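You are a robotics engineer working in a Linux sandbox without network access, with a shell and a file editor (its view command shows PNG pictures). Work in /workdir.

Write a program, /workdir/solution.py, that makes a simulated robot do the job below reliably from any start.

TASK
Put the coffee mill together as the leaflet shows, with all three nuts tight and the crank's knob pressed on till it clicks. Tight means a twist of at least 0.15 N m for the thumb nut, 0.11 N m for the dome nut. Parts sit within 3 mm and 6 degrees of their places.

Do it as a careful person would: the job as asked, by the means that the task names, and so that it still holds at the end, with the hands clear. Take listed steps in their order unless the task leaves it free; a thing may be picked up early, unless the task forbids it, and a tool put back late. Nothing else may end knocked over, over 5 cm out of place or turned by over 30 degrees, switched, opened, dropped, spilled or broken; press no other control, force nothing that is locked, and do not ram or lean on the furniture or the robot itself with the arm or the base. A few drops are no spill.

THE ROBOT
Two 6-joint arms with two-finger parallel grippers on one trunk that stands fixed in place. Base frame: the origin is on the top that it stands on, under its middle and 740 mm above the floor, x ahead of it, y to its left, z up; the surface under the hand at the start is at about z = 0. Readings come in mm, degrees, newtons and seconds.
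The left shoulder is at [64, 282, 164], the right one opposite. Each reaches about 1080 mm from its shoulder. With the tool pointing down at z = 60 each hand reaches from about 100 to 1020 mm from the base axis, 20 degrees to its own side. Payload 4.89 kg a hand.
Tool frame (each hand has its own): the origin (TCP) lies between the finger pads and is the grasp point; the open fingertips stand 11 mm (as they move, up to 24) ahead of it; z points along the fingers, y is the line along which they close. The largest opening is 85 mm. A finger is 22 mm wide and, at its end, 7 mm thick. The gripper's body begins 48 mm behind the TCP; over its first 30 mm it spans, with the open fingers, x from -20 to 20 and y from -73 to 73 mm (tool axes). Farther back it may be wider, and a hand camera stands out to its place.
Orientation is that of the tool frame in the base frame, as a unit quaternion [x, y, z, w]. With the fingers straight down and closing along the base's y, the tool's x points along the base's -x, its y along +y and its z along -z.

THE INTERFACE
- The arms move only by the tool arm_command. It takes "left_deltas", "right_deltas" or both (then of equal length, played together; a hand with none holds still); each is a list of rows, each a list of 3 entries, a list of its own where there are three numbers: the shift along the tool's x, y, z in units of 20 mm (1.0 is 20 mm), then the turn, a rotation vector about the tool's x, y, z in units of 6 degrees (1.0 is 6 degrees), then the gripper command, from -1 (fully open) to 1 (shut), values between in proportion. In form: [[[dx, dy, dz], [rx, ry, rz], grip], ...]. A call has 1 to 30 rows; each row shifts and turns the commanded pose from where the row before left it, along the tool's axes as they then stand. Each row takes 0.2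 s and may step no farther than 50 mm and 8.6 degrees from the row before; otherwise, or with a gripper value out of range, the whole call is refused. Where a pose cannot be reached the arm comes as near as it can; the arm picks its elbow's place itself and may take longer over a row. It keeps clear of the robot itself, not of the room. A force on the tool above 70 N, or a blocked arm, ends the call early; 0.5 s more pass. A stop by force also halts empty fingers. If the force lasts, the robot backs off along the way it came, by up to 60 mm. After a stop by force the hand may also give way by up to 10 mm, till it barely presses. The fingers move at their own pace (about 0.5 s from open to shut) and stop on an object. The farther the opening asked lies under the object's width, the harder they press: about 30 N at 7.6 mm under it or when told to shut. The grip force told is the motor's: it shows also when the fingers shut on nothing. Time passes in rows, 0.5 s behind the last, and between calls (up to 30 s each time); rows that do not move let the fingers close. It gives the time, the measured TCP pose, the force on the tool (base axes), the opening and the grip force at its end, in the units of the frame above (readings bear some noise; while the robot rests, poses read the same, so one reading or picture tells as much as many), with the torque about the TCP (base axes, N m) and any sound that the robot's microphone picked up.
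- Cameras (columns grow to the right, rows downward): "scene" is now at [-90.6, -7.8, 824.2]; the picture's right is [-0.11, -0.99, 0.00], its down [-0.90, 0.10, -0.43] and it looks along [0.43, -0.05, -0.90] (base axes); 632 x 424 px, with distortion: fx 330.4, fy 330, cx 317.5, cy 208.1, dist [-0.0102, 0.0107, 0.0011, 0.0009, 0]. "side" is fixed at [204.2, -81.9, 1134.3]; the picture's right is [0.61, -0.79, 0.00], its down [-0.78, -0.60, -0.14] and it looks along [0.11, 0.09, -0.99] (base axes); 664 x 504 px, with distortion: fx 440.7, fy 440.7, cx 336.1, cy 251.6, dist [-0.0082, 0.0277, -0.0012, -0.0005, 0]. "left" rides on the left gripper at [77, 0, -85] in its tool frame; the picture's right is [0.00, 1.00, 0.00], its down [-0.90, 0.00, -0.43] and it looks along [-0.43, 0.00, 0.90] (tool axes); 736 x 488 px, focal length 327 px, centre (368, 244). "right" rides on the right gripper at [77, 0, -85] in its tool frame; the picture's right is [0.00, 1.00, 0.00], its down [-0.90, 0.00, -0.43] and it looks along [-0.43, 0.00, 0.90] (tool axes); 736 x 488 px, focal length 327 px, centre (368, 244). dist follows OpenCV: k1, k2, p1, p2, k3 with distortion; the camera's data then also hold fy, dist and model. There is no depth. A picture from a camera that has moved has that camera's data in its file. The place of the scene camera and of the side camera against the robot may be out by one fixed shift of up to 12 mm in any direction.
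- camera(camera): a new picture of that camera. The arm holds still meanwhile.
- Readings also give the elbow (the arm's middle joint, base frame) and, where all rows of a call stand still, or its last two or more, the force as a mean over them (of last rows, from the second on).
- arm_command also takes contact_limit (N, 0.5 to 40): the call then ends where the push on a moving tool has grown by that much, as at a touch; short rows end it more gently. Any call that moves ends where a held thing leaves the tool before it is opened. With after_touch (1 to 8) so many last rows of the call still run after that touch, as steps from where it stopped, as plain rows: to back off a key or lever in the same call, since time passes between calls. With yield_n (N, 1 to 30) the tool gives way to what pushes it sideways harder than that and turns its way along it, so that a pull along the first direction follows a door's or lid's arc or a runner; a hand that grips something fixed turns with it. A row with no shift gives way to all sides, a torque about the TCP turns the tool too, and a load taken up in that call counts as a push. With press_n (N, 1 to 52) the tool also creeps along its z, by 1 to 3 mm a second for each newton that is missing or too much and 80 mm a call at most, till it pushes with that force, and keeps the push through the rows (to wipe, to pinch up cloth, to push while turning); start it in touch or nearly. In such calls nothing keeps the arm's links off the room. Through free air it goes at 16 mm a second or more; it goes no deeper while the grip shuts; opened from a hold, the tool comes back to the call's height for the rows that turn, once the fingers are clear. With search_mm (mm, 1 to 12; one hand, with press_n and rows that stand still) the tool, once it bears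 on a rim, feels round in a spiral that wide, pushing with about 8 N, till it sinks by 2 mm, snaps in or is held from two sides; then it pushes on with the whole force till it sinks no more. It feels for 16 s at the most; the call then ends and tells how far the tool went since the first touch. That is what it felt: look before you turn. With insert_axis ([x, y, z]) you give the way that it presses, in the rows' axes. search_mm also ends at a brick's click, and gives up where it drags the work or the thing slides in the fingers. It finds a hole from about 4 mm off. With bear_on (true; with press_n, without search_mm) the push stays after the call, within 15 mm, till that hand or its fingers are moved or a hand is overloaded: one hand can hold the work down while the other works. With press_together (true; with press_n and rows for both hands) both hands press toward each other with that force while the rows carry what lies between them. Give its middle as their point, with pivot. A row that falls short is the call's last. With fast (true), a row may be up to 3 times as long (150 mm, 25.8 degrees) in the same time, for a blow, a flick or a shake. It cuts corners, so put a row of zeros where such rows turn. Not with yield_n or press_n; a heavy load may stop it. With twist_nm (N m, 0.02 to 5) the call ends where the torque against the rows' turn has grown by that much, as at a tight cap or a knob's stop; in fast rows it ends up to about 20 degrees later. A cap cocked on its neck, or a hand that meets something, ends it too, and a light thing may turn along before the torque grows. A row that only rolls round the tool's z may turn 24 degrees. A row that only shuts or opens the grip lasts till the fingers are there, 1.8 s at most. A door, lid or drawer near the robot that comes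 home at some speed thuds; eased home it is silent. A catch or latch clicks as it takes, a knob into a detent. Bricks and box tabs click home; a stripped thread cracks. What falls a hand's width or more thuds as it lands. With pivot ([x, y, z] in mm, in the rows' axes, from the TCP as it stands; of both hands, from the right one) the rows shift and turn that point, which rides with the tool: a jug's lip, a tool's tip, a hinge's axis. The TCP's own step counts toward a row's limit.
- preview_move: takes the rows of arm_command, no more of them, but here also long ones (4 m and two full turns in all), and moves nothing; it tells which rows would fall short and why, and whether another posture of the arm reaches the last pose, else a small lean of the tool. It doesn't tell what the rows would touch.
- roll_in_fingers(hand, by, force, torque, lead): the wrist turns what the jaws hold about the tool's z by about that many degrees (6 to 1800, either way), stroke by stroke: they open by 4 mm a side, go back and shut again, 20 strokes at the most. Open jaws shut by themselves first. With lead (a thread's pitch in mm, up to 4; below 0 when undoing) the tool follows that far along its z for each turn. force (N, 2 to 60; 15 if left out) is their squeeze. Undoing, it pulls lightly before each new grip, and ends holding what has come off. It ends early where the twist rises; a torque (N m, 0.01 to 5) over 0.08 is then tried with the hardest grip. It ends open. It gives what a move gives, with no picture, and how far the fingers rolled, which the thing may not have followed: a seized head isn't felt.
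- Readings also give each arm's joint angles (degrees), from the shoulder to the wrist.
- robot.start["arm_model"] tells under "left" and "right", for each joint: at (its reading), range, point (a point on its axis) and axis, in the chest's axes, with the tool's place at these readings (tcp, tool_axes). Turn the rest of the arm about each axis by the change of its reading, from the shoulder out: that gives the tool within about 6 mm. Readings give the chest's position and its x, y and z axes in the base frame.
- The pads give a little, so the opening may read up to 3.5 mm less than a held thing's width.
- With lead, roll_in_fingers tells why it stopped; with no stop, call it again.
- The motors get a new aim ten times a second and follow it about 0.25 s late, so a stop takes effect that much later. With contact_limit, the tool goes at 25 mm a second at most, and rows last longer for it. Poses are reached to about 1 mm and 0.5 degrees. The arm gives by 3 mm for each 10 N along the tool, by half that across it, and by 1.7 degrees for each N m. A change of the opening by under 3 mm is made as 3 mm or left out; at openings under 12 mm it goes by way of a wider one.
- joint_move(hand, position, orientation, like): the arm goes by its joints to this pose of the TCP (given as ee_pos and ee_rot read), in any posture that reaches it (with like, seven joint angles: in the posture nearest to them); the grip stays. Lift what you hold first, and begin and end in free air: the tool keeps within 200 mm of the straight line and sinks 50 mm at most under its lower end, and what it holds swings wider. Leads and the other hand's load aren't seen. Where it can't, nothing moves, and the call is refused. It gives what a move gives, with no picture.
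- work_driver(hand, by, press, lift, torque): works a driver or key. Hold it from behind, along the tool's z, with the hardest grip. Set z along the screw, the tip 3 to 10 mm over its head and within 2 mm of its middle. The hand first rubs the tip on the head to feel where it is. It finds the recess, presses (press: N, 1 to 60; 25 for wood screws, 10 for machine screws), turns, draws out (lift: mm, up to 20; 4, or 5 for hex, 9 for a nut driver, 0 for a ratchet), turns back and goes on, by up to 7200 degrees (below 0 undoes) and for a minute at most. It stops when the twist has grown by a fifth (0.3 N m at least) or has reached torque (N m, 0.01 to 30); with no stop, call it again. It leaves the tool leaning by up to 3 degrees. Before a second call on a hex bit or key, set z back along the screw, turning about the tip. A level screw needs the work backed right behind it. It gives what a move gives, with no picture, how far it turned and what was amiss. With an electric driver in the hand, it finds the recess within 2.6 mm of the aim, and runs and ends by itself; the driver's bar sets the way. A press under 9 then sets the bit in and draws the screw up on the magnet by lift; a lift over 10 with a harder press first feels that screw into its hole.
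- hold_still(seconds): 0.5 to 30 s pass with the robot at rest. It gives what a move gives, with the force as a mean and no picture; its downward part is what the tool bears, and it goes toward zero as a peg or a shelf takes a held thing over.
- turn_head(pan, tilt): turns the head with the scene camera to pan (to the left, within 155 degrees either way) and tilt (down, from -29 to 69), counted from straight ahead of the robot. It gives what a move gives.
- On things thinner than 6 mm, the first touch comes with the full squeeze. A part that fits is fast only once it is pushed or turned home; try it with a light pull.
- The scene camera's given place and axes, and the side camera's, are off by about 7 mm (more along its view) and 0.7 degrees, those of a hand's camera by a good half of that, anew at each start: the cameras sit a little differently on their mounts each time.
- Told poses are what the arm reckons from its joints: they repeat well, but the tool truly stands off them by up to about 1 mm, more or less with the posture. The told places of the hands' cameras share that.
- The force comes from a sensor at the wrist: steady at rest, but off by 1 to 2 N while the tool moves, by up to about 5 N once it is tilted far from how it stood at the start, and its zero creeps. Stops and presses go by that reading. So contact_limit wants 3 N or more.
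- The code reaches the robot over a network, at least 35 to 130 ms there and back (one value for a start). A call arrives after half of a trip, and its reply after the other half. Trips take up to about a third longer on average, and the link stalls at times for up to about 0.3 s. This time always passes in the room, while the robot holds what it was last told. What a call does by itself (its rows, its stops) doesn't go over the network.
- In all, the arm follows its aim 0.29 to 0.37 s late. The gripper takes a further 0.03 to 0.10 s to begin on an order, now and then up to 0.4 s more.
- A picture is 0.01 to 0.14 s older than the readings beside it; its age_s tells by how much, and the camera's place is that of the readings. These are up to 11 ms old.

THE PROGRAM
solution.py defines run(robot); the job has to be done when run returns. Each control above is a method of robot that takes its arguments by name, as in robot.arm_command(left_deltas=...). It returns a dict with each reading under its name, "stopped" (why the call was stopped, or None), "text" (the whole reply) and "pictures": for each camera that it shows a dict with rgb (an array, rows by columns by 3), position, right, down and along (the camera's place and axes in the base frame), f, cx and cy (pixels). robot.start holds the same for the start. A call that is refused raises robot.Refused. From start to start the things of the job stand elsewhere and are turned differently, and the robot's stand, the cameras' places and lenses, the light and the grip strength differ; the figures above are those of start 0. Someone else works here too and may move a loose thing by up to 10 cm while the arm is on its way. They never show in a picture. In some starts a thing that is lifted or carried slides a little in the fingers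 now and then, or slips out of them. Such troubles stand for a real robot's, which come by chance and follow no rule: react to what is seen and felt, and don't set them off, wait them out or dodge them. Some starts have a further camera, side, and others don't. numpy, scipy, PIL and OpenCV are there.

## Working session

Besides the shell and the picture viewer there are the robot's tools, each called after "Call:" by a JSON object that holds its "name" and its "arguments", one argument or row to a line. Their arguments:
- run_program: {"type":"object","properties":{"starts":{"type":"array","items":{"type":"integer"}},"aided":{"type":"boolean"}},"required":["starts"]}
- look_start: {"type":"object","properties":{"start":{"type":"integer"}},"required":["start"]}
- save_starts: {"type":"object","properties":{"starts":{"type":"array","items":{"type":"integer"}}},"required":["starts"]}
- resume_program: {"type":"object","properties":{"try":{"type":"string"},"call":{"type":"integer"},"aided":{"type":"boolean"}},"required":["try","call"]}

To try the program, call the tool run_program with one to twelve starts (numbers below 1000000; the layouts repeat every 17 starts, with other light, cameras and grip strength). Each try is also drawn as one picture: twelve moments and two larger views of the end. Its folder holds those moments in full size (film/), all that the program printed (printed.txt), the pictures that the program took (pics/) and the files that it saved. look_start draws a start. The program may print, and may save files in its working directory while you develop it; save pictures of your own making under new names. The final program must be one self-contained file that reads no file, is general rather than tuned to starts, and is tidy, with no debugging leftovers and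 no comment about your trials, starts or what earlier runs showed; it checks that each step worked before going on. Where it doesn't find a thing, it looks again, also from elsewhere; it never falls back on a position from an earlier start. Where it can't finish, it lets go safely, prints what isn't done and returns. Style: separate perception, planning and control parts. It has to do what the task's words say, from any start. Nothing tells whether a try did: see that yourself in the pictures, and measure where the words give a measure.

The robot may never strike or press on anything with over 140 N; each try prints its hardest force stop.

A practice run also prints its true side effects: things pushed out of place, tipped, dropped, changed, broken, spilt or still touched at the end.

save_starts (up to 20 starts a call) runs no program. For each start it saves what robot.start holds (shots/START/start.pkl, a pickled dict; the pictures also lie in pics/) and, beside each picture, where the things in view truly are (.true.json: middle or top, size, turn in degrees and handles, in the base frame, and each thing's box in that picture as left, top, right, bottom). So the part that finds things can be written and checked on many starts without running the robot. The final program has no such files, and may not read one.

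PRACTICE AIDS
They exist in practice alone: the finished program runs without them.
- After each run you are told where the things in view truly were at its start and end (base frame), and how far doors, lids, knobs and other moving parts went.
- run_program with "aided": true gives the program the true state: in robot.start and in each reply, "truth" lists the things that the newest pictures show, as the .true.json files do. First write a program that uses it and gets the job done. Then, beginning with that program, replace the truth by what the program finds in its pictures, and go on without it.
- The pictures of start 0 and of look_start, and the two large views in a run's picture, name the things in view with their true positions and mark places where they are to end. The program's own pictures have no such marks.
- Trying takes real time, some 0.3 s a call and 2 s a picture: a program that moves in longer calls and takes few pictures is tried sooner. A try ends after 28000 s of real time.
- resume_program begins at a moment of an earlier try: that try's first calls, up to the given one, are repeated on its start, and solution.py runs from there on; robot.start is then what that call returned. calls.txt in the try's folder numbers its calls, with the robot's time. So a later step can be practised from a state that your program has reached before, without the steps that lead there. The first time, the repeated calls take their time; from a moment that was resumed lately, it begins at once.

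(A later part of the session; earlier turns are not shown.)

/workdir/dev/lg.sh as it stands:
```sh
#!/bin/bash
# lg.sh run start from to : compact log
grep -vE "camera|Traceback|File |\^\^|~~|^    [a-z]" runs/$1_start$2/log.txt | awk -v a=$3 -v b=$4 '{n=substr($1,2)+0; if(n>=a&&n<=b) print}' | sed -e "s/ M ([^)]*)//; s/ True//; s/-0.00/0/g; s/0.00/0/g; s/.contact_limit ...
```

```bash
cd /workdir && grep -n -iE "Trying|came down|slip" runs/030_start67/log.txt | head; dev/lg.sh 030 67 1 90 200
```

```text
108:[75 226s] TROUBLE the drawer came down on something
[1 3s] l 11  pos (419.0 320.0 379.6) F (0.4 -0.6 -0.5) gap 85.1
[2 6s] r 11  pos (419.3 -320.5 379.6) F (0.2 -0.6 0.0) gap 85.1
[3 10s] l 15  pos (459.6 400.1 330.6) F (-1.0 0.7 0.7) gap 85.1
[5 13s] l 10  pos (419.0 279.7 330.0) F (-0.1 0.5 -0.5) gap 85.1
[7 17s] l 15  pos (379.3 -80.1 330.1) F (1.0 -1.2 -0.2) gap 85.1
[9 22s] l 18  pos (459.9 159.9 330.0) F (-1.0 1.0 -0.2) gap 85.1
[11 26s] l 18  pos (260.1 160.1 329.9) F (-0.6 0.7 -0.4) gap 85.1
[13 29s] l 11  pos (259.3 339.7 329.8) F (-1.0 -0.3 0.5) gap 85.1
[15 35s] l 22  pos (419.5 320.3 379.9) F (0.6 -0.4 -0.1) gap 85.1
[16 39s] r 15  pos (459.3 -400.7 330.0) F (-0.7 -0.1 -0.7) gap 85.1
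[18 42s] r 10  pos (419.2 -280.6 329.5) F (-0.9 -0.7 -0.8) gap 85.1
[20 46s] r 15  pos (379.0 79.6 330.6) F (-1.0 -0.5 -0.9) gap 85.1
[22 50s] r 18  pos (459.8 -160.0 330.5) F (-0.8 -0.1 -0.6) gap 85.1
[24 55s] r 18  pos (259.3 -160.7 329.4) F (1.5 1.1 0.9) gap 85.1
[26 58s] r 11  pos (259.8 -340.2 329.5) F (0.4 0.6 0.1) gap 85.1
[27 58s]     FIND case (259 -27 -1) yaw -96 up 1.0 (0.73) next 0 12
[28 86s] r 15  pos (258.4 -27.6 209.9) F (-0.2 -0.2 0.2) gap 85.1
[30 90s] r 15  pos (258.4 -27.6 209.7) F (-0.3 0.2 0.3) gap 85.1
[32 94s] r 15  pos (258.2 -27.6 209.5) F (0.2 -0.1 0.3) gap 85.1
[33 94s]     spot case change (0.09 -0.61 0.51 0 0 0.19) at (259.1 -27.9 -0.6) sup 0.80/1.00
[34 99s] r 15  pos (419.4 -320.3 379.9) F (0.3 0.0 -0.4) gap 85.1
[35 104s] l 23  pos (259.1 -28.1 210.3) F (-0.2 0.2 -0.7) gap 85.1
[37 108s] l 15  pos (259.1 -28.0 210.1) F (-0.2 0.1 -0.7) gap 85.1
[39 112s] l 15  pos (259.1 -28.0 209.9) F (0.7 0.0 -0.7) gap 85.1
[40 112s]     spot case change (0.63 0.70 -0.78 0 0 -0.11) at (259.6 -27.3 -1.2) sup 0.82/1.00
[40 112s]     FIND drawer (224 290 -1) yaw 104 up 1.0 (0.69) next 0.11 10
[40 112s]     FIND hopper (409 -165 0) yaw 0 up 1.0 (0.90) next 0.27 15
[40 112s]     FIND ring burr (283 -216 -0) yaw 0 up 1.0 (0.89) next 0.27 18
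[40 112s]     FIND bridge (369 13 -0) yaw 82 up 1.0 (0.74) next 0.28 6
[40 112s]     FIND crank (307 76 -0) yaw 83 up 1.0 (0.66) next 0.13 20
[40 112s]     FIND setting wheel (280 -405 -0) yaw 0 up 1.0 (0.82) next 0 1
[40 112s]     FIND bush (137 71 -0) yaw 0 up 1.0 (0.76) next 0.35 18
[40 112s]     FIND thumb nut (381 254 -0) yaw -0 up 1.0 (0.83) next 0.71 6
[40 112s]     FIND thumb nut (281 -139 -0) yaw -0 up 1.0 (0.71) next 0.11 4
[40 112s]     FIND burr shaft (456 1 -0) yaw 0 up 1.0 (0.65) next 0.28 12
[40 112s]     FIND knob (531 -333 11) yaw -134 up 0.2 (0.52) next 0.10 18
[40 112s]     FIND dome nut (180 -236 -0) yaw 0 up 1.0 (0.80) next 0.36 30
[40 112s] CHECKPOINT parts
[41 145s] r 10  pos (420.0 -460.5 380.2) F (0.5 0.5 0.1) gap 85.1
[42 149s] l 12  pos (117.6 10.5 165.0) F (1.3 -0.5 -0.8) gap 85.1
[43 149s]     spot case change (0.72 -0.82 -0.35 0 0 -0.21) at (260.0 -27.7 -0.9) sup 0.70/0.84
[43 149s]     LINTEL yaw -96 0.117
[44 156s] l 27  pos (407.5 -43.4 164.9) F (0.0 -0.3 -0.6) gap 85.1
[45 156s]     spot case change (-1.69 0.23 -0.36 0 0 0.31) at (258.3 -27.4 -1.3) sup 0.74/0.81
[45 156s]     LINTEL yaw 84 0.469
[45 156s] TAKE bridge right cost 5.2 lean 24 touch 5.2 yaw 82>90 from (369 13 -0) to (405 125 0) cpu 100
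[46 170s] l 30  pos (419.4 459.4 380.1) F (0.3 -0.6 -0.8) gap 85.1
[47 171s] l 2  pos (419.5 459.4 380.1) F (0.3 -0.9 -0.3) gap 85.1
[48 176s] r 21  pos (372.1 40.8 69.0) F (0.2 0.0 0.2) gap 42.2
[49 176s]     spot bridge change (-0.54 -0.35 0.04 0 0 0.14) at (368.0 12.3 -0.1) sup 0.85/1.00
[50 179s] r 9 {cl: 8.0} pos (371.7 40.0 27.3) F (0.0 0.0 -0.1) gap 42.2
[51 181s] r 1  pos (371.7 40.0 27.5) F (-1.0 -0.1 2.4) gap 23.9
[52 181s]     gauge_gripped bridge None change (0.30 0.05 0.13 -0.06 0 0.15) at (368.1 12.0 0.0) sup 0.86/0.88
[53 184s] r 12  pos (404.2 154.0 53.0) F (-0.1 0.2 -1.1) gap 23.9
[54 184s]     gauge_carried bridge 0.1 change (-0.03 0.03 0.02 0 0.03 0) at (404.5 125.6 25.6) sup 0.87/1.00 0.87/1.00 0.87/1.00
[55 186s] r 7 {cl: 4.0} pos (405.6 154.2 27.4) F (-0.5 -0.4 1.6) gap 23.9 | ROW 7 : touch
[56 188s] r 1  pos (405.3 153.0 27.4) F (0.2 0.3 0.6) gap 41.0
[56 188s] TAKE burr shaft right cost 1.9 lean 0 touch 24.0 yaw 45>30 from (456 1 -0) to (355 -275 0) cpu 102
[57 190s] r 3  pos (405.1 153.5 127.6) F (0.1 0.0 -0.1) gap 41.0
[58 193s] r 11  pos (456.6 -0.0 160.7) F (0.3 0.1 0.0) gap 34.6
[59 193s]     spot burr shaft change (-0.36 0.02 -0.01 0 0 0) at (455.8 1.0 -0.2) sup 0.71/1.00
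[60 197s] r 14 {cl: 8.0} pos (455.2 1.3 95.8) F (0.0 0.0 0.7) gap 34.6
[61 198s] r 1  pos (455.2 1.4 96.0) F (-0.3 0.3 1.0) gap 12.2
[62 198s]     gauge_gripped burr shaft None change (0.47 0.27 0 0 0 0) at (455.1 1.6 0.1) sup 0.71/0.85
[63 202s] r 13  pos (356.6 -276.1 120.3) F (0.4 -0.1 -1.4) gap 12.2
[64 202s]     gauge_carried burr shaft 0.1 change (0.04 -0.04 -0.02 0 0.04 0) at (356.6 -275.5 24.4) sup 0.72/0.98 0.73/0.98 0.73/0.98
[65 204s] r 7 {cl: 4.0} pos (356.1 -274.8 95.8) F (0.4 0.5 0.6) gap 12.2 | ROW 7 : touch
[66 205s] r 1  pos (356.1 -274.7 95.8) F (0.0 0.1 0.4) gap 33.8
[66 205s] TAKE drawer left cost 5.4 lean 12 touch 23.0 yaw 14>-30 from (224 290 -1) to (227 177 0) cpu 107
[67 213s] r 14  pos (420.0 -459.2 381.1) F (-0.2 0.5 -0.2) gap 33.8
[68 217s] l 15  pos (251.8 249.1 90.0) F (1.4 -0.8 0.2) gap 24.3
[69 217s]     spot drawer change (0.14 -0.29 0.30 0 0 -0.25) at (223.9 290.2 -0.2) sup 0.89/0.86
[70 220s] l 11 {cl: 8.0} pos (250.8 250.1 39.3) F (1.6 -0.8 -0.1) gap 24.3
[71 222s] l 1  pos (250.8 250.1 39.3) F (1.6 -1.1 -0.3) gap 4.9
[72 222s]     gauge_gripped drawer None change (0.22 0.40 0.05 -0.03 0 0.15) at (224.0 289.2 -0.1) sup 0.84/0.61
[73 225s] l 12  pos (220.4 126.9 65.3) F (0.5 0.5 -1.5) gap 4.9
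[74 225s]     gauge_carried drawer 11.6 change (-6.01 -0.30 11.95 0.07 -7.35 -0.14) at (231.6 172.4 13.1) sup 0.18/0.97 0.32/0.92 0.37/0.95
[75 226s] l 5 {cl: 4.0} pos (222.9 126.5 62.2) F (0.8 -0.6 -2.1) gap 4.9 | ROW 3 : touch
[75 226s] TROUBLE the drawer came down on something
[75 226s] RECOVER
[76 232s] l 21  pos (422.7 456.8 382.5) F (0.3 0.1 -1.2) gap 4.9
[77 233s] hold r 0 {'seconds': 0.7} pos (420.0 -459.2 381.1) F (0.3 0.5 -0.3) gap 33.8
[78 235s] l 7  pos (419.7 459.6 380.2) F (1.2 -0.5 -1.6) gap 4.9
[79 240s] r 18  pos (258.1 -27.9 248.0) F (0.3 0.2 -0.4) gap 33.8
[80 240s]     spot case change (0.85 -0.38 0.60 0 0 0.03) at (259.1 -27.8 -0.7) sup 0.82/1.00
[81 245s] r 18  pos (419.4 -459.5 381.2) F (0.0 0.3 -0.1) gap 33.8
[82 250s] l 15  pos (473.4 254.8 74.9) F (0.6 -0.6 -0.8) gap 5.3
[83 250s]     gauge_carried drawer 20.6 change (-9.02 -0.34 8.27 0.27 -8.41 0.09) at (483.6 300.3 14.4) sup 0.26/0.96 0.44/0.94 0.59/0.93
[84 252s] l 6 {cl: 4.0} pos (474.5 251.6 63.7) F (-0.3 -0.4 -1.0) gap 4.9 | ROW 6 : touch
[85 253s] l 1  pos (474.5 251.6 63.9) F (-0.2 -0.4 -0.4) gap 24.7
[86 255s] l 3  pos (474.3 251.7 164.1) F (0.4 0.0 -0.7) gap 24.7
[87 260s] l 25  pos (405.7 -42.8 164.3) F (1.5 0.1 -0.6) gap 85.1
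[88 260s]     spot case change (-0.75 0.69 -0.37 0 0 -0.10) at (258.4 -27.1 -1.0) sup 0.73/0.83
[88 260s]     LINTEL yaw 84 0.590
[89 267s] l 27  pos (115.7 10.6 164.0) F (1.1 -0.2 -1.0) gap 85.1
[90 267s]     spot case change (2.00 -0.69 0.11 0 0 -0.11) at (260.4 -27.8 -0.9) sup 0.76/0.81
[90 267s]     LINTEL yaw -96 0.121
[90 267s] TAKE drawer right cost 4.0 lean 12 touch 23.0 yaw 150>150 from (477 302 0) to (452 352 0) cpu 119
```

```bash
cd /workdir && cat src/40_planning.py
```

```text
# =============================================================================
# Planning
# =============================================================================


class Kinematics:
    """Closed-form kinematics of one arm, elbow up and wrist down."""
    UPPER, FORE, OFFSET, WRIST, TOOL = 425.0, 392.0, 134.0, 100.0, 242.0
    LIMITS = np.array([[-165, 165], [-90, 107], [10, 156], [-60, 265], [22, 158], [-170, 170]], float)

    def __init__(self, start, hand):
        self.side = -1.0 if hand == "left" else 1.0
        self.shoulder = np.add(start["arm_model"][hand]["point"][0], start["chest position"])

    def solve(self, pose):
        """Joint angles for a tool pose, or None where it is out of reach or well beyond the limits."""
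        x_axis, z_axis = pose[:3, 0], pose[:3, 2]
        wrist = pose[:3, 3] - self.TOOL * z_axis - self.shoulder
        radius = np.hypot(wrist[0], wrist[1])
        if radius < self.OFFSET + 40:
            return None
        heading = np.arctan2(wrist[1], wrist[0]) - np.arcsin(self.side * self.OFFSET / radius)
        ahead = np.array([np.cos(heading), np.sin(heading), 0.0])
        across = np.array([-ahead[1], ahead[0], 0.0])
        roll = np.arcsin(np.clip(-self.side * z_axis @ across, -1, 1))
        pitch = np.arctan2(-z_axis @ ahead, -z_axis[2])
        link = np.cos(pitch) * ahead - [0, 0, np.sin(pitch)]
        out, up = (wrist - self.WRIST * link) @ ahead, (wrist - self.WRIST * link)[2]
        bend = (out ** 2 + up ** 2 - self.UPPER ** 2 - self.FORE ** 2) / (2 * self.UPPER * self.FORE)
        if abs(bend) > 1:
            return None
        elbow = np.arccos(bend)
        lift = np.arctan2(out, up) - np.arctan2(self.FORE * np.sin(elbow), self.UPPER + self.FORE * bend)
        spin = np.arctan2(link @ pose[:3, 1], -link @ x_axis)
        nod = lift + elbow - pitch
        joints = np.degrees([self.side * heading, lift, elbow, nod, np.pi / 2 + roll, self.side * spin])
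        return joints if self.play(joints) > -8 else None

    def play(self, joints):
        """How far the joint that is nearest to its limit stays inside it."""
        return min((joints - self.LIMITS[:, 0]).min(), (self.LIMITS[:, 1] - joints).min())

    def frames(self, joints):
        """Frames at the shoulder, the elbow, the three joints of the wrist and the tool."""
        base, lift, elbow, nod, roll, spin = joints
        shoulder = shift(*self.shoulder) @ turn("z", self.side * base)
        fore = shoulder @ turn("y", lift) @ shift(z=self.UPPER) @ turn("y", elbow)
        first = fore @ shift(z=self.FORE) @ turn("y", -nod)
        second = first @ shift(y=self.side * self.OFFSET)
        third = second @ shift(x=self.WRIST) @ turn("x", self.side * (90 - roll)) @ turn("y", 180)
        return shoulder, fore, first, second, third, third @ turn("z", self.side * spin) @ shift(z=self.TOOL)

    def links(self, joints):
        """The arm as capsules, one row each: two ends and a radius.  Rows 0 to 2 are base, shoulder and upper arm."""
        frames = self.frames(joints)
        shoulder, elbow, first, second, third = (frame[:3, 3] for frame in frames[:5])
        out = self.side * frames[0][:3, 1]
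        hand = apply(frames[5], [(0, 0, -262), (0, 0, -170), (0, 0, -170), (0, 0, -100), (0, -50, -65), (0, 50, -65),
                                 (0, -47, -40), (0, -47, 3), (0, 47, -40), (0, 47, 3), (-44, 0, -105), (80, 0, -98)])
        ends = np.vstack([shoulder * [1, 1, 0], shoulder, shoulder, shoulder + 150 * out,
                          shoulder + 138 * out, elbow + 138 * out, elbow + 150 * out, elbow,
                          elbow, first, first, second, second, third, hand])
        return np.c_[ends.reshape(-1, 6), [65, 62, 48, 62, 40, 42, 42, 40, 40, 24, 12, 12, 22]]


def point_gaps(points, capsules):
    """How far each point is from the nearest of these capsules."""
    offsets, runs = points[:, None] - capsules[:, :3], capsules[:, 3:6] - capsules[:, :3]
    along = np.clip((offsets * runs).sum(-1) / (runs * runs).sum(-1), 0, 1)
    return (np.linalg.norm(offsets - along[..., None] * runs, axis=-1) - capsules[:, 6]).min(axis=1)


def capsule_gap(these, those):
    """The narrowest gap between two sets of capsules."""
    points, radii = beads(these)
    return (point_gaps(points, those) - radii).min()


class Room:
    """How high whatever stands on the table reaches, cell by cell; a hand is clear where it stays above that.

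    `shunned` are tool poses at which a grasp has failed before.
    """
    CHART = Chart(1.5, (-150, -720), (780, 720))
    BOOM = np.array([[-5.0, 0, 108, -100, 0, 825, 0]])
    MAST = np.array([[0, 0, 0, 0, 0, 20, 48], [-45, 0, 80, 45, 0, 80, 36], [*BOOM[0, :6], 30]])

    def __init__(self, fixed, things, depth, shunned=()):
        self.heights, self.depth, self.shunned, self.grown = fixed.copy(), depth, shunned, {}
        for thing in things:
            points = apply(thing.pose, thing.kind.solid.skin)
            np.maximum.at(self.heights, self.CHART.cells(points), points[:, 2].astype(np.float32))

    @classmethod
    def round_robot(cls, heights):
        """Guessed heights of what stands about, with the robot's mast put in and room left under its shoulders."""
        x, y = np.moveaxis(cls.CHART.places, -1, 0)
        mast = np.maximum(48 * (np.hypot(x, y) < 52), 108 * ((np.abs(x) < 74) & (np.abs(y) < 29)))
        ceiling = np.where(np.hypot(x - 60, np.abs(y) - 420) < 222, 90, TALL)
        return np.maximum(np.minimum(heights, ceiling), mast).astype(np.float32)

    def sinks(self, points, margin):
        """How deep each point lies in things that are grown sideways by `margin`."""
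        if margin not in self.grown:
            size = 2 * int(round(margin / self.CHART.cell)) + 1
            self.grown[margin] = cv2.dilate(self.heights, cv2.getStructuringElement(cv2.MORPH_ELLIPSE, (size, size)))
        return self.grown[margin][self.CHART.cells(points)] - points[..., 2]

    def crowding(self, tools, gap):
        """For each tool pose a cost that grows as the hand nears something; infinite where it would touch."""
        tools = np.asarray(tools, np.float32)
        points = Gripper.skin(round(gap)) @ tools[:, :3, :3].transpose(0, 2, 1) + tools[:, None, :3, 3]
        cost = sum(np.minimum((self.sinks(points - [0, 0, drop], wide) > 0).sum(axis=1) ** 0.5 / 12, 1.5) * weight
                   for wide, drop, weight in ((8, 0, 1.0), (20, 0, 0.5)))
        misses = np.linalg.norm(tools[:, None] - np.reshape(self.shunned, (-1, 4, 4)), axis=2)
        failures = ((misses[..., 3] < 14) & (misses[..., :3].max(axis=2) < 0.6)).sum(axis=1)
        touches = (self.sinks(points, 3).max(axis=1) > -0.6) | (points[..., 0].max(axis=1) > self.depth)
        return np.where(touches | (failures > 2), np.inf, cost + 4.0 * failures)


class Reach:
    """Judges the poses of one arm while the other, given by its links, stands still."""
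    BERTH = 40.0

    def __init__(self, kinematics, other, room):
        self.kinematics, self.other, self.room = kinematics, other, room

    def strain(self, joints):
        """A cost that grows as the arm nears the robot, the room or its limits; infinite where it cannot go."""
        if joints is None or self.kinematics.play(joints) < 0:
            return np.inf
        links = self.kinematics.links(joints)
        wrist, radii = beads(links[4:8])
        if (wrist[:, 0] + radii).max() > self.room.depth:
            return np.inf
        if any(self.room.sinks(wrist - [0, 0, drop], wide).max() > 0 for drop, wide in ((74, 45), (50, 66))):
            return np.inf
        shoulder = np.linspace(links[1, :3], links[1, :3] + 1.13 * (links[1, 3:6] - links[1, :3]), 6)
        if self.room.sinks(shoulder - [0, 0, 66], 45).max() > 0:
            return np.inf
        gap = min(capsule_gap(links[2:], self.other) - 8, capsule_gap(links[5:], links[:3]),
                  capsule_gap(links[3:], Room.BOOM) - 5)
        if gap < 24:
            return np.inf
        return 3 * max(0.0, 1 - (gap - 24) / 30) + max(0.0, 1 - self.kinematics.play(joints) / 12)

    def effort(self, tools):
        """The greatest strain over poses that lie near one another, and the joints at the first."""
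        first, worst = self.kinematics.solve(tools[0]), 0.0
        for tool in tools:
            joints = self.kinematics.solve(tool)
            worst = max(worst, self.strain(joints))
            if worst == np.inf or np.abs(joints - first).max() > 90:
                return np.inf, None
        return worst, first

    def stretch(self, tools):
        """How many of these poses the arm can run through from the first on, and the greatest strain on the way."""
        worst, last = 0.0, self.kinematics.solve(tools[0])
        for count, tool in enumerate(tools):
            joints = self.kinematics.solve(tool)
            if self.strain(joints) == np.inf or np.abs(joints - last).max() > 30:
                return count, worst
            worst, last = max(worst, self.strain(joints)), joints
        return len(tools), worst

    def berth(self, tools, load):
        """How far the points `load`, carried through these poses, stay from the mast and the arms' thick parts."""
        gaps = [np.inf]
        for tool in tools if len(load) else ():
            joints = self.kinematics.solve(tool)
            if joints is not None:
                limbs = np.vstack([self.kinematics.links(joints)[:3], self.other[:5], Room.MAST[2:]])
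                gaps.append(point_gaps(apply(tool, load), limbs).min())
        return min(gaps)

    def passable(self, joints, skin, leeway=0.0):
        """Whether the arm, with the points `skin` riding on its tool, has a wide berth in each of these postures.

        Within `leeway` degrees of the first of them it may be cramped.
        """
        for posture in joints:
            points = apply(self.kinematics.frames(posture)[5], skin)
            if self.room.sinks(points, 20).max() > -14 or points[:, 0].max() > self.room.depth:
                return False
            if np.abs(posture - joints[0]).max() >= leeway and self.strain(posture) == np.inf:
                return False
        return True

    def route(self, start, end, skin, load):
        """The first way that gives the load a wide berth, else the one with the widest; None if there is none."""
        widest, best = -np.inf, None
        for legs in self.routes(start, end, np.vstack([skin, load])):
            berth = self.berth([pose for leg in legs for pose in leg], load)
            if berth > self.BERTH:
                return legs
            if berth > widest + 3:
                widest, best = berth, legs
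        return best

    def routes(self, start, end, skin):
        """Ways from `start` to `end`, plainest first, as legs: straight up, across by the joints, straight down."""
        side, leeway = -self.kinematics.side, 15.0 * (self.strain(self.kinematics.solve(start)) == np.inf)
        places = [(x, side * y, 300) for x, y in ((400, 150), (380, 300), (300, 60), (340, 420))]
        inward = [[shift(*(place - pose[:3, 3])) @ pose for pose in (start, end)] for place in places]
        detours = ([[]] + [[pose] for pair in inward for pose in pair] + inward
                   + [[tool_pose(place, yaw)] for place in places for yaw in (0, 90, -90)])
        for detour, lift in itertools.product(detours, (0, 40)):
            for height in np.arange(min(start[2, 3], end[2, 3]) + lift, 441, 20):
                stops = [raised(pose, max(lift, height - pose[2, 3])) for pose in [start] + detour + [end]]
                corners = [self.kinematics.solve(pose) for pose in stops]
                if any(corner is None for corner in corners):
                    continue
                joints = np.vstack([np.linspace(a, b, 2 + int(np.abs(b - a).max() / 3))
                                    for a, b in zip(corners, corners[1:])])
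                if all(self.passable(some, skin, leeway) for some in (joints[[0, -1, len(joints) // 2]], joints)):
                    yield [between(start, stops[0], 48), self.sweep(corners), between(stops[-1], end, 48)]
                    break

    def sweep(self, corners):
        """Tool poses, one row apart, on the way through these postures."""
        fine = [self.kinematics.frames(joints)[5] for a, b in zip(corners, corners[1:])
                for joints in np.linspace(a, b, 2 + int(np.abs(b - a).max() * 1.5))]
        poses = [fine[0]]
        for pose, following in zip(fine[1:], fine[2:]):
            step = inverse(poses[-1]) @ following
            if np.linalg.norm(step[:3, 3]) > 47 or np.trace(step) - 2 < 2 * np.cos(np.radians(8.2)):
                poses.append(pose)
        return poses[1:] + [fine[-1]]


class Stop:
    """Places to take a part from or to put it, as (pose, cost) pairs, and how the arms can hold it there.

    `way` are shifts in the base frame that the hand has to be able to make from there.
    """

    def __init__(self, kind, places, room, reaches, way=((0, 0, 70),)):
        self.places, self.room, self.reaches = sorted(places, key=lambda place: place[1]), room, reaches
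        self.way, self.known = [shift(*step) for step in ((0, 0, 0),) + tuple(way)], {}
        self.bulk = kind.solid.skin[::len(kind.solid.skin) // 150] if kind.solid.radius > 40 else np.zeros((0, 3))

    def squeeze(self, reach, pose, grasp):
        """A cost that grows as the part, lifted from this pose, passes close by a shoulder."""
        tools = [raised(pose @ grasp.tool, height) for height in (70, 140) if pose[2, 3] < 50]
        return max(0.0, Reach.BERTH - reach.berth(tools, apply(inverse(grasp.tool), self.bulk))) / 5

    def holds(self, grasp):
        """For each arm that can, the ways to use this grasp here, as (cost, joints, pose of the part)."""
        if grasp not in self.known:
            found = self.known[grasp] = {}
            places = [(pose, cost) for pose, cost in self.places if grasp.suits(pose)][:120]
            costs = self.room.crowding([pose @ grasp.tool for pose, _ in places], grasp.opening) if places else []
            for cost, k in sorted((a + places[k][1], k) for k, a in enumerate(costs) if a < np.inf):
                for arm, reach in self.reaches.items():
                    if len(found.get(arm, ())) < 24:
                        strain, joints = reach.effort([step @ places[k][0] @ grasp.tool for step in self.way])
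                        if strain < np.inf:
                            strain += self.squeeze(reach, places[k][0], grasp)
                            found.setdefault(arm, []).append((cost + strain, joints, places[k][0]))
        return self.known[grasp]


class Transfer(typing.NamedTuple):
    """A planned pick and place: the arm, its grasp, the part's pose when taken and when set down."""
    cost: float
    arm: object
    grasp: Grasp
    source: np.ndarray
    goal: np.ndarray


def cheapest_transfer(source, target, grasps):
    """The best way from one Stop to another with one of the grasps; None if there is none."""
    best = None
    for grasp in grasps:
        if best is not None and grasp.cost > best.cost - 1.0:
            break
        for arm, picks in source.holds(grasp).items():
            places = target.holds(grasp).get(arm, ())
            for (first, taking, start), (second, setting, goal) in itertools.product(picks, places):
                travel = np.abs(taking - arm.joints).max() + np.abs(setting - taking).max()
                cost = grasp.cost + first + second + travel / 200 + 0.3 * arm.parked
                if best is None or cost < best.cost:
                    best = Transfer(cost, arm, grasp, start, goal)
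    return best


class Errand:
    """Plans the moves of one part while all else stands still.

    `room` holds all else; `spare` also holds the places that are kept free; `near` is where it is wanted.
    """

    def __init__(self, thing, room, spare, reaches, near):
        self.thing, self.kind, self.room, self.spare, self.reaches, self.near = (
            thing, thing.kind, room, spare, reaches, near)
        self.here = self.stop([(thing.pose, 0.0)])

    def stop(self, places, reaches=None):
        return Stop(self.kind, [(pose @ spin, cost) for pose, cost in places for spin in self.kind.spins_in(pose)],
                    self.room, reaches or self.reaches)

    def onward(self, pose, target, grasps):
        """The best transfer to `target` with the part lying in this pose."""
        return cheapest_transfer(self.stop([(pose, 0.0)], target.reaches), target, grasps)

    def within_reach(self):
        return any(self.here.holds(grasp) for grasp in self.kind.grasps)

    def free_spots(self, rest):
        """Places, best first, where the part can lie in pose `rest` with room all round and in easy reach."""
        solid, spots = self.kind.solid, []
        outline = apply(rest, solid.skin[::len(solid.skin) // 150]) * [1, 1, 0]
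        yaws = np.arange(0, self.kind.period or 360, 30) if self.kind.shows_turn(rest) else [0]
        for x, y, yaw in itertools.product(np.arange(230, self.room.depth - 110, 25), np.arange(-450, 451, 25), yaws):
            pose = flat_pose(x, y, yaw) @ shift(*-outline.mean(axis=0))
            points, place = apply(pose, outline), pose[:2, 3]
            if np.hypot(x - 60, abs(y) - 420) > 285 and self.spare.sinks(points, 20).max() <= 0:
                crowded = sum((self.spare.sinks(points, margin) > 0).mean() ** 0.3 for margin in (32, 45))
                travel = np.linalg.norm(place - self.thing.pose[:2, 3]) + np.linalg.norm(place - self.near)
                spots.append((pose @ rest, crowded + travel / 500 + abs(x - 340) / 300, (x, y, yaw)))
        chosen = []
        for pose, cost, (x, y, yaw) in sorted(spots, key=lambda spot: spot[1]):
            if all(yaw != other[2] or np.hypot(x - other[0], y - other[1]) > 55 for other in chosen):
                chosen.append((x, y, yaw))
                yield pose, cost

    def aside(self):
        """A transfer to any free spot."""
        for rest in self.kind.rests_toward(self.thing.pose):
            spots = self.stop(itertools.islice(self.free_spots(rest), 60))
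            plan = cheapest_transfer(self.here, spots, self.kind.grasps)
            if plan is not None:
                return plan
        return None

    def relay(self, target, grasps):
        """A transfer to a spot from which the part can go on to `target`, at once or by further spots."""
        for rest in self.kind.rests_toward(self.thing.pose):
            onward = ((pose, cost, self.onward(pose, target, grasps))
                      for pose, cost in itertools.islice(self.free_spots(rest), 150))
            spots = ((pose, cost + 0.7 * plan.cost) for pose, cost, plan in onward if plan is not None)
            count = 4 + 60 // len(self.kind.spins_in(rest))
            target, grasps = self.stop(itertools.islice(spots, count)), self.kind.grasps
            plan = cheapest_transfer(self.here, target, grasps)
            if plan is not None:
                return plan
        return None

    def free_lanes(self, outline):
        """Bearings and lengths, best first, of pushes along the table that leave more room round this outline."""
        lanes = []
        for bearing, length in itertools.product(range(0, 360, 15), (60, 90, 120)):
            swept = outline + np.linspace(0.1, 1, 10)[:, None, None] * turn("z", bearing)[:3, 0] * length
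            x, y, _ = swept[-1].mean(axis=0)
            if self.room.sinks(swept, 3).max() <= 0 and 150 < x < self.room.depth - 80 and abs(y) < 450:
                crowded = sum((self.room.sinks(swept[-1], margin) > 0).mean() ** 0.3 for margin in (20, 32, 45, 60))
                lanes.append((crowded + length / 200, bearing, length))
        return [lane[1:] for lane in sorted(lanes)]

    def shove(self):
        """A push with the back of a shut finger, as the arm and the tool's first and last pose; None if none fits."""
        outline = apply(self.thing.pose, self.kind.solid.skin[::7]) * [1, 1, 0]
        whole = Room(self.room.heights, [self.thing], self.room.depth)
        nearer_first = sorted(self.reaches.items(), key=lambda pair: pair[1].kinematics.side * self.thing.pose[1, 3])
        for bearing, length in self.free_lanes(outline):
            lane = flat_pose(*outline.mean(axis=0)[:2], bearing)
            rear = apply(inverse(lane), outline)[:, 0].min()
            for lean, back, yaw in itertools.product((0, 15, -15, 30, -30, 45, -45), (18, 26, 40, 60), (90, -90)):
                tools = [lane @ tool_pose((x, 0, 3 + abs(lean) / 5), yaw, lean) @ shift(z=-Gripper.tip(0))
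                         for x in np.linspace(rear - back, rear + length - 10, 6)]
                if whole.crowding(tools[:1], 0)[0] < np.inf and self.room.crowding(tools, 0).max() < np.inf:
                    for arm, reach in nearer_first:
                        if reach.effort(tools + [raised(tools[0], 70), raised(tools[-1], 70)])[0] < 3:
                            return arm, tools[0], tools[-1]
        return None


def footprint(low, high, step=10.0):
    """Points all over a rectangle on the table."""
    axes = [np.linspace(a, b, 2 + int((b - a) / step)) for a, b in zip(low[:2], high[:2])]
    return np.stack(np.meshgrid(*axes, [0.0]), -1).reshape(-1, 3)


def stands(case, loose, room):
    """Poses for the case with a lane for the drawer before it, best first, each with the parts that are in the way."""
    under = footprint((-66, -66), (66, 66))
    lane = footprint((-56, -205), (56, -66))
    rooms = [Room(np.zeros_like(room.heights), [thing], room.depth) for thing in loose]
    grid = itertools.product(np.arange(260, room.depth - 200, 20), np.arange(-100, 101, 20), np.arange(0, 360, 15))
    poses = np.array([case.footing] + [flat_pose(*place) for place in grid])
    under, lane = (points @ poses[:, :3, :3].transpose(0, 2, 1) + poses[:, None, :3, 3] for points in (under, lane))
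    costs = np.hypot(poses[:, 0, 3] - 330, poses[:, 1, 3]) / 200
    costs[1:] += 1.2 + np.abs([wrap(yaw_of(pose) - yaw_of(poses[0])) for pose in poses[1:]]) / 500
    costs[(room.sinks(under, 20).max(axis=1) > 0) | (room.sinks(lane, 20).max(axis=1) > 0)] = np.inf
    blocked = []
    for thing, alone in zip(loose, rooms):
        covered = alone.sinks(under, 20).max(axis=1) > 0
        covered[0] = False
        in_lane = alone.sinks(lane, 45 if alone.heights.max() > 60 else 14).max(axis=1) > 0
        blocked.append(covered | (in_lane & (thing.kind is not DRAWER)))
    costs += np.sum(blocked, axis=0)
    for k in np.argsort(costs)[:np.isfinite(costs).sum()]:
        yield poses[k], [thing for thing, flags in zip(loose, blocked) if flags[k]]
```

```bash
cd /workdir && grep -n -iE "bush" runs/030_start204/log.txt | cut -c1-200; echo; grep -n -iE "TROUBLE" runs/030_start*/log.txt | cut -c1-200; echo; grep -n -E "FIND crank|TAKE crank|spot crank" runs/030_start200/log.txt | cut -c1-200
```

```text
50:[40 115s]     FIND bush (191 359 -0) yaw 0 up 1.0 (0.82) next 0.36 18
327:[217 644s] TAKE bush left cost 6.6 lean 34 touch 5.0 yaw -45>15 from (191 359 -0) to (330 175 0) cpu 128
330:[219 651s]     spot bush True change (-0.81 0.30 -0.02 0.00 -0.00 0.00) at (189.7 359.5 -0.2) sup 0.97/1.00
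334:[222 654s]     gauge_gripped bush None change (1.02 0.17 0.69 -0.00 -0.00 -0.00) at (188.9 361.6 0.1) sup 0.86/0.85
337:[224 659s]     gauge_carried bush 0.3 change (0.09 -0.23 0.07 -0.00 0.01 0.00) at (329.4 175.9 26.1) sup 0.65/0.99 0.65/1.00 0.65/1.00
340:[226 662s] TAKE bush left cost 1.4 lean 0 touch 7.5 yaw 45>13 from (330 175 0) to (342 21 139) cpu 130
343:[228 666s]     spot bush True change (0.36 -0.24 -0.02 0.00 -0.00 0.00) at (330.6 175.0 -0.0) sup 0.91/1.00
347:[231 671s]     gauge_gripped bush None change (0.17 0.02 0.00 -0.00 -0.00 -0.00) at (331.0 175.0 -0.1) sup 0.61/0.77
350:[233 674s]     gauge_carried bush 0.1 change (0.08 0.01 0.03 0.00 -0.00 -0.00) at (342.4 22.6 192.9) sup 0.64/1.00 0.64/1.00 0.64/1.00
353:[234 678s]     STANDOFF bush 0.1
358:[237 681s]     LEAVE bush sup 0.78/0.98 0.90/0.81
359:[237 681s] CHECKPOINT bush

runs/030_start200/log.txt:359:[235 647s] TROUBLE the crank is not as it seemed: the fingers closed to 19.2 mm on it
runs/030_start203/log.txt:202:[129 348s] TROUBLE the bridge is no longer in its place
runs/030_start205/log.txt:379:[245 697s] TROUBLE the dome nut is not as it seemed: the fingers closed to 0.0 mm on it
runs/030_start205/log.txt:408:[265 746s] TROUBLE the dome nut slipped out of the fingers
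runs/030_start67/log.txt:108:[75 226s] TROUBLE the drawer came down on something
runs/030_start97/log.txt:489:[330 873s] TROUBLE the knob slipped out of the fingers

48:[40 112s]     FIND crank (143 234 -0) yaw 156 up 1.0 (0.63) next 0.11 20
350:[228 626s] TAKE crank left cost 7.0 lean 45 touch 13.0 yaw -69>15 from (143 234 -0) to (350 184 0) cpu 145
354:[231 641s]     spot crank True change (0.07 -0.03 0.01 0.00 0.00 -0.45) at (143.0 233.7 -0.5) sup 0.70/0.41
367:[241 658s]     FIND crank (143 227 -0) yaw 153 up 1.0 (0.63) next 0.00 16
384:[254 696s] TAKE crank left cost 7.0 lean 34 touch 10.4 yaw -117>-0 from (143 228 -0) to (330 190 0) cpu 167
388:[257 707s]     spot crank True change (-0.17 -0.25 -0.04 0.00 -0.00 -0.41) at (142.9 228.1 -0.3) sup 0.84/0.91
398:[264 720s] TAKE crank left cost 1.8 lean 0 touch 7.0 yaw -90>-74 from (330 190 0) to (296 -48 158) cpu 168
402:[267 726s]     spot crank True change (0.78 0.34 -0.03 0.00 0.00 -0.21) at (330.8 190.0 -0.0) sup 0.80/1.00
```

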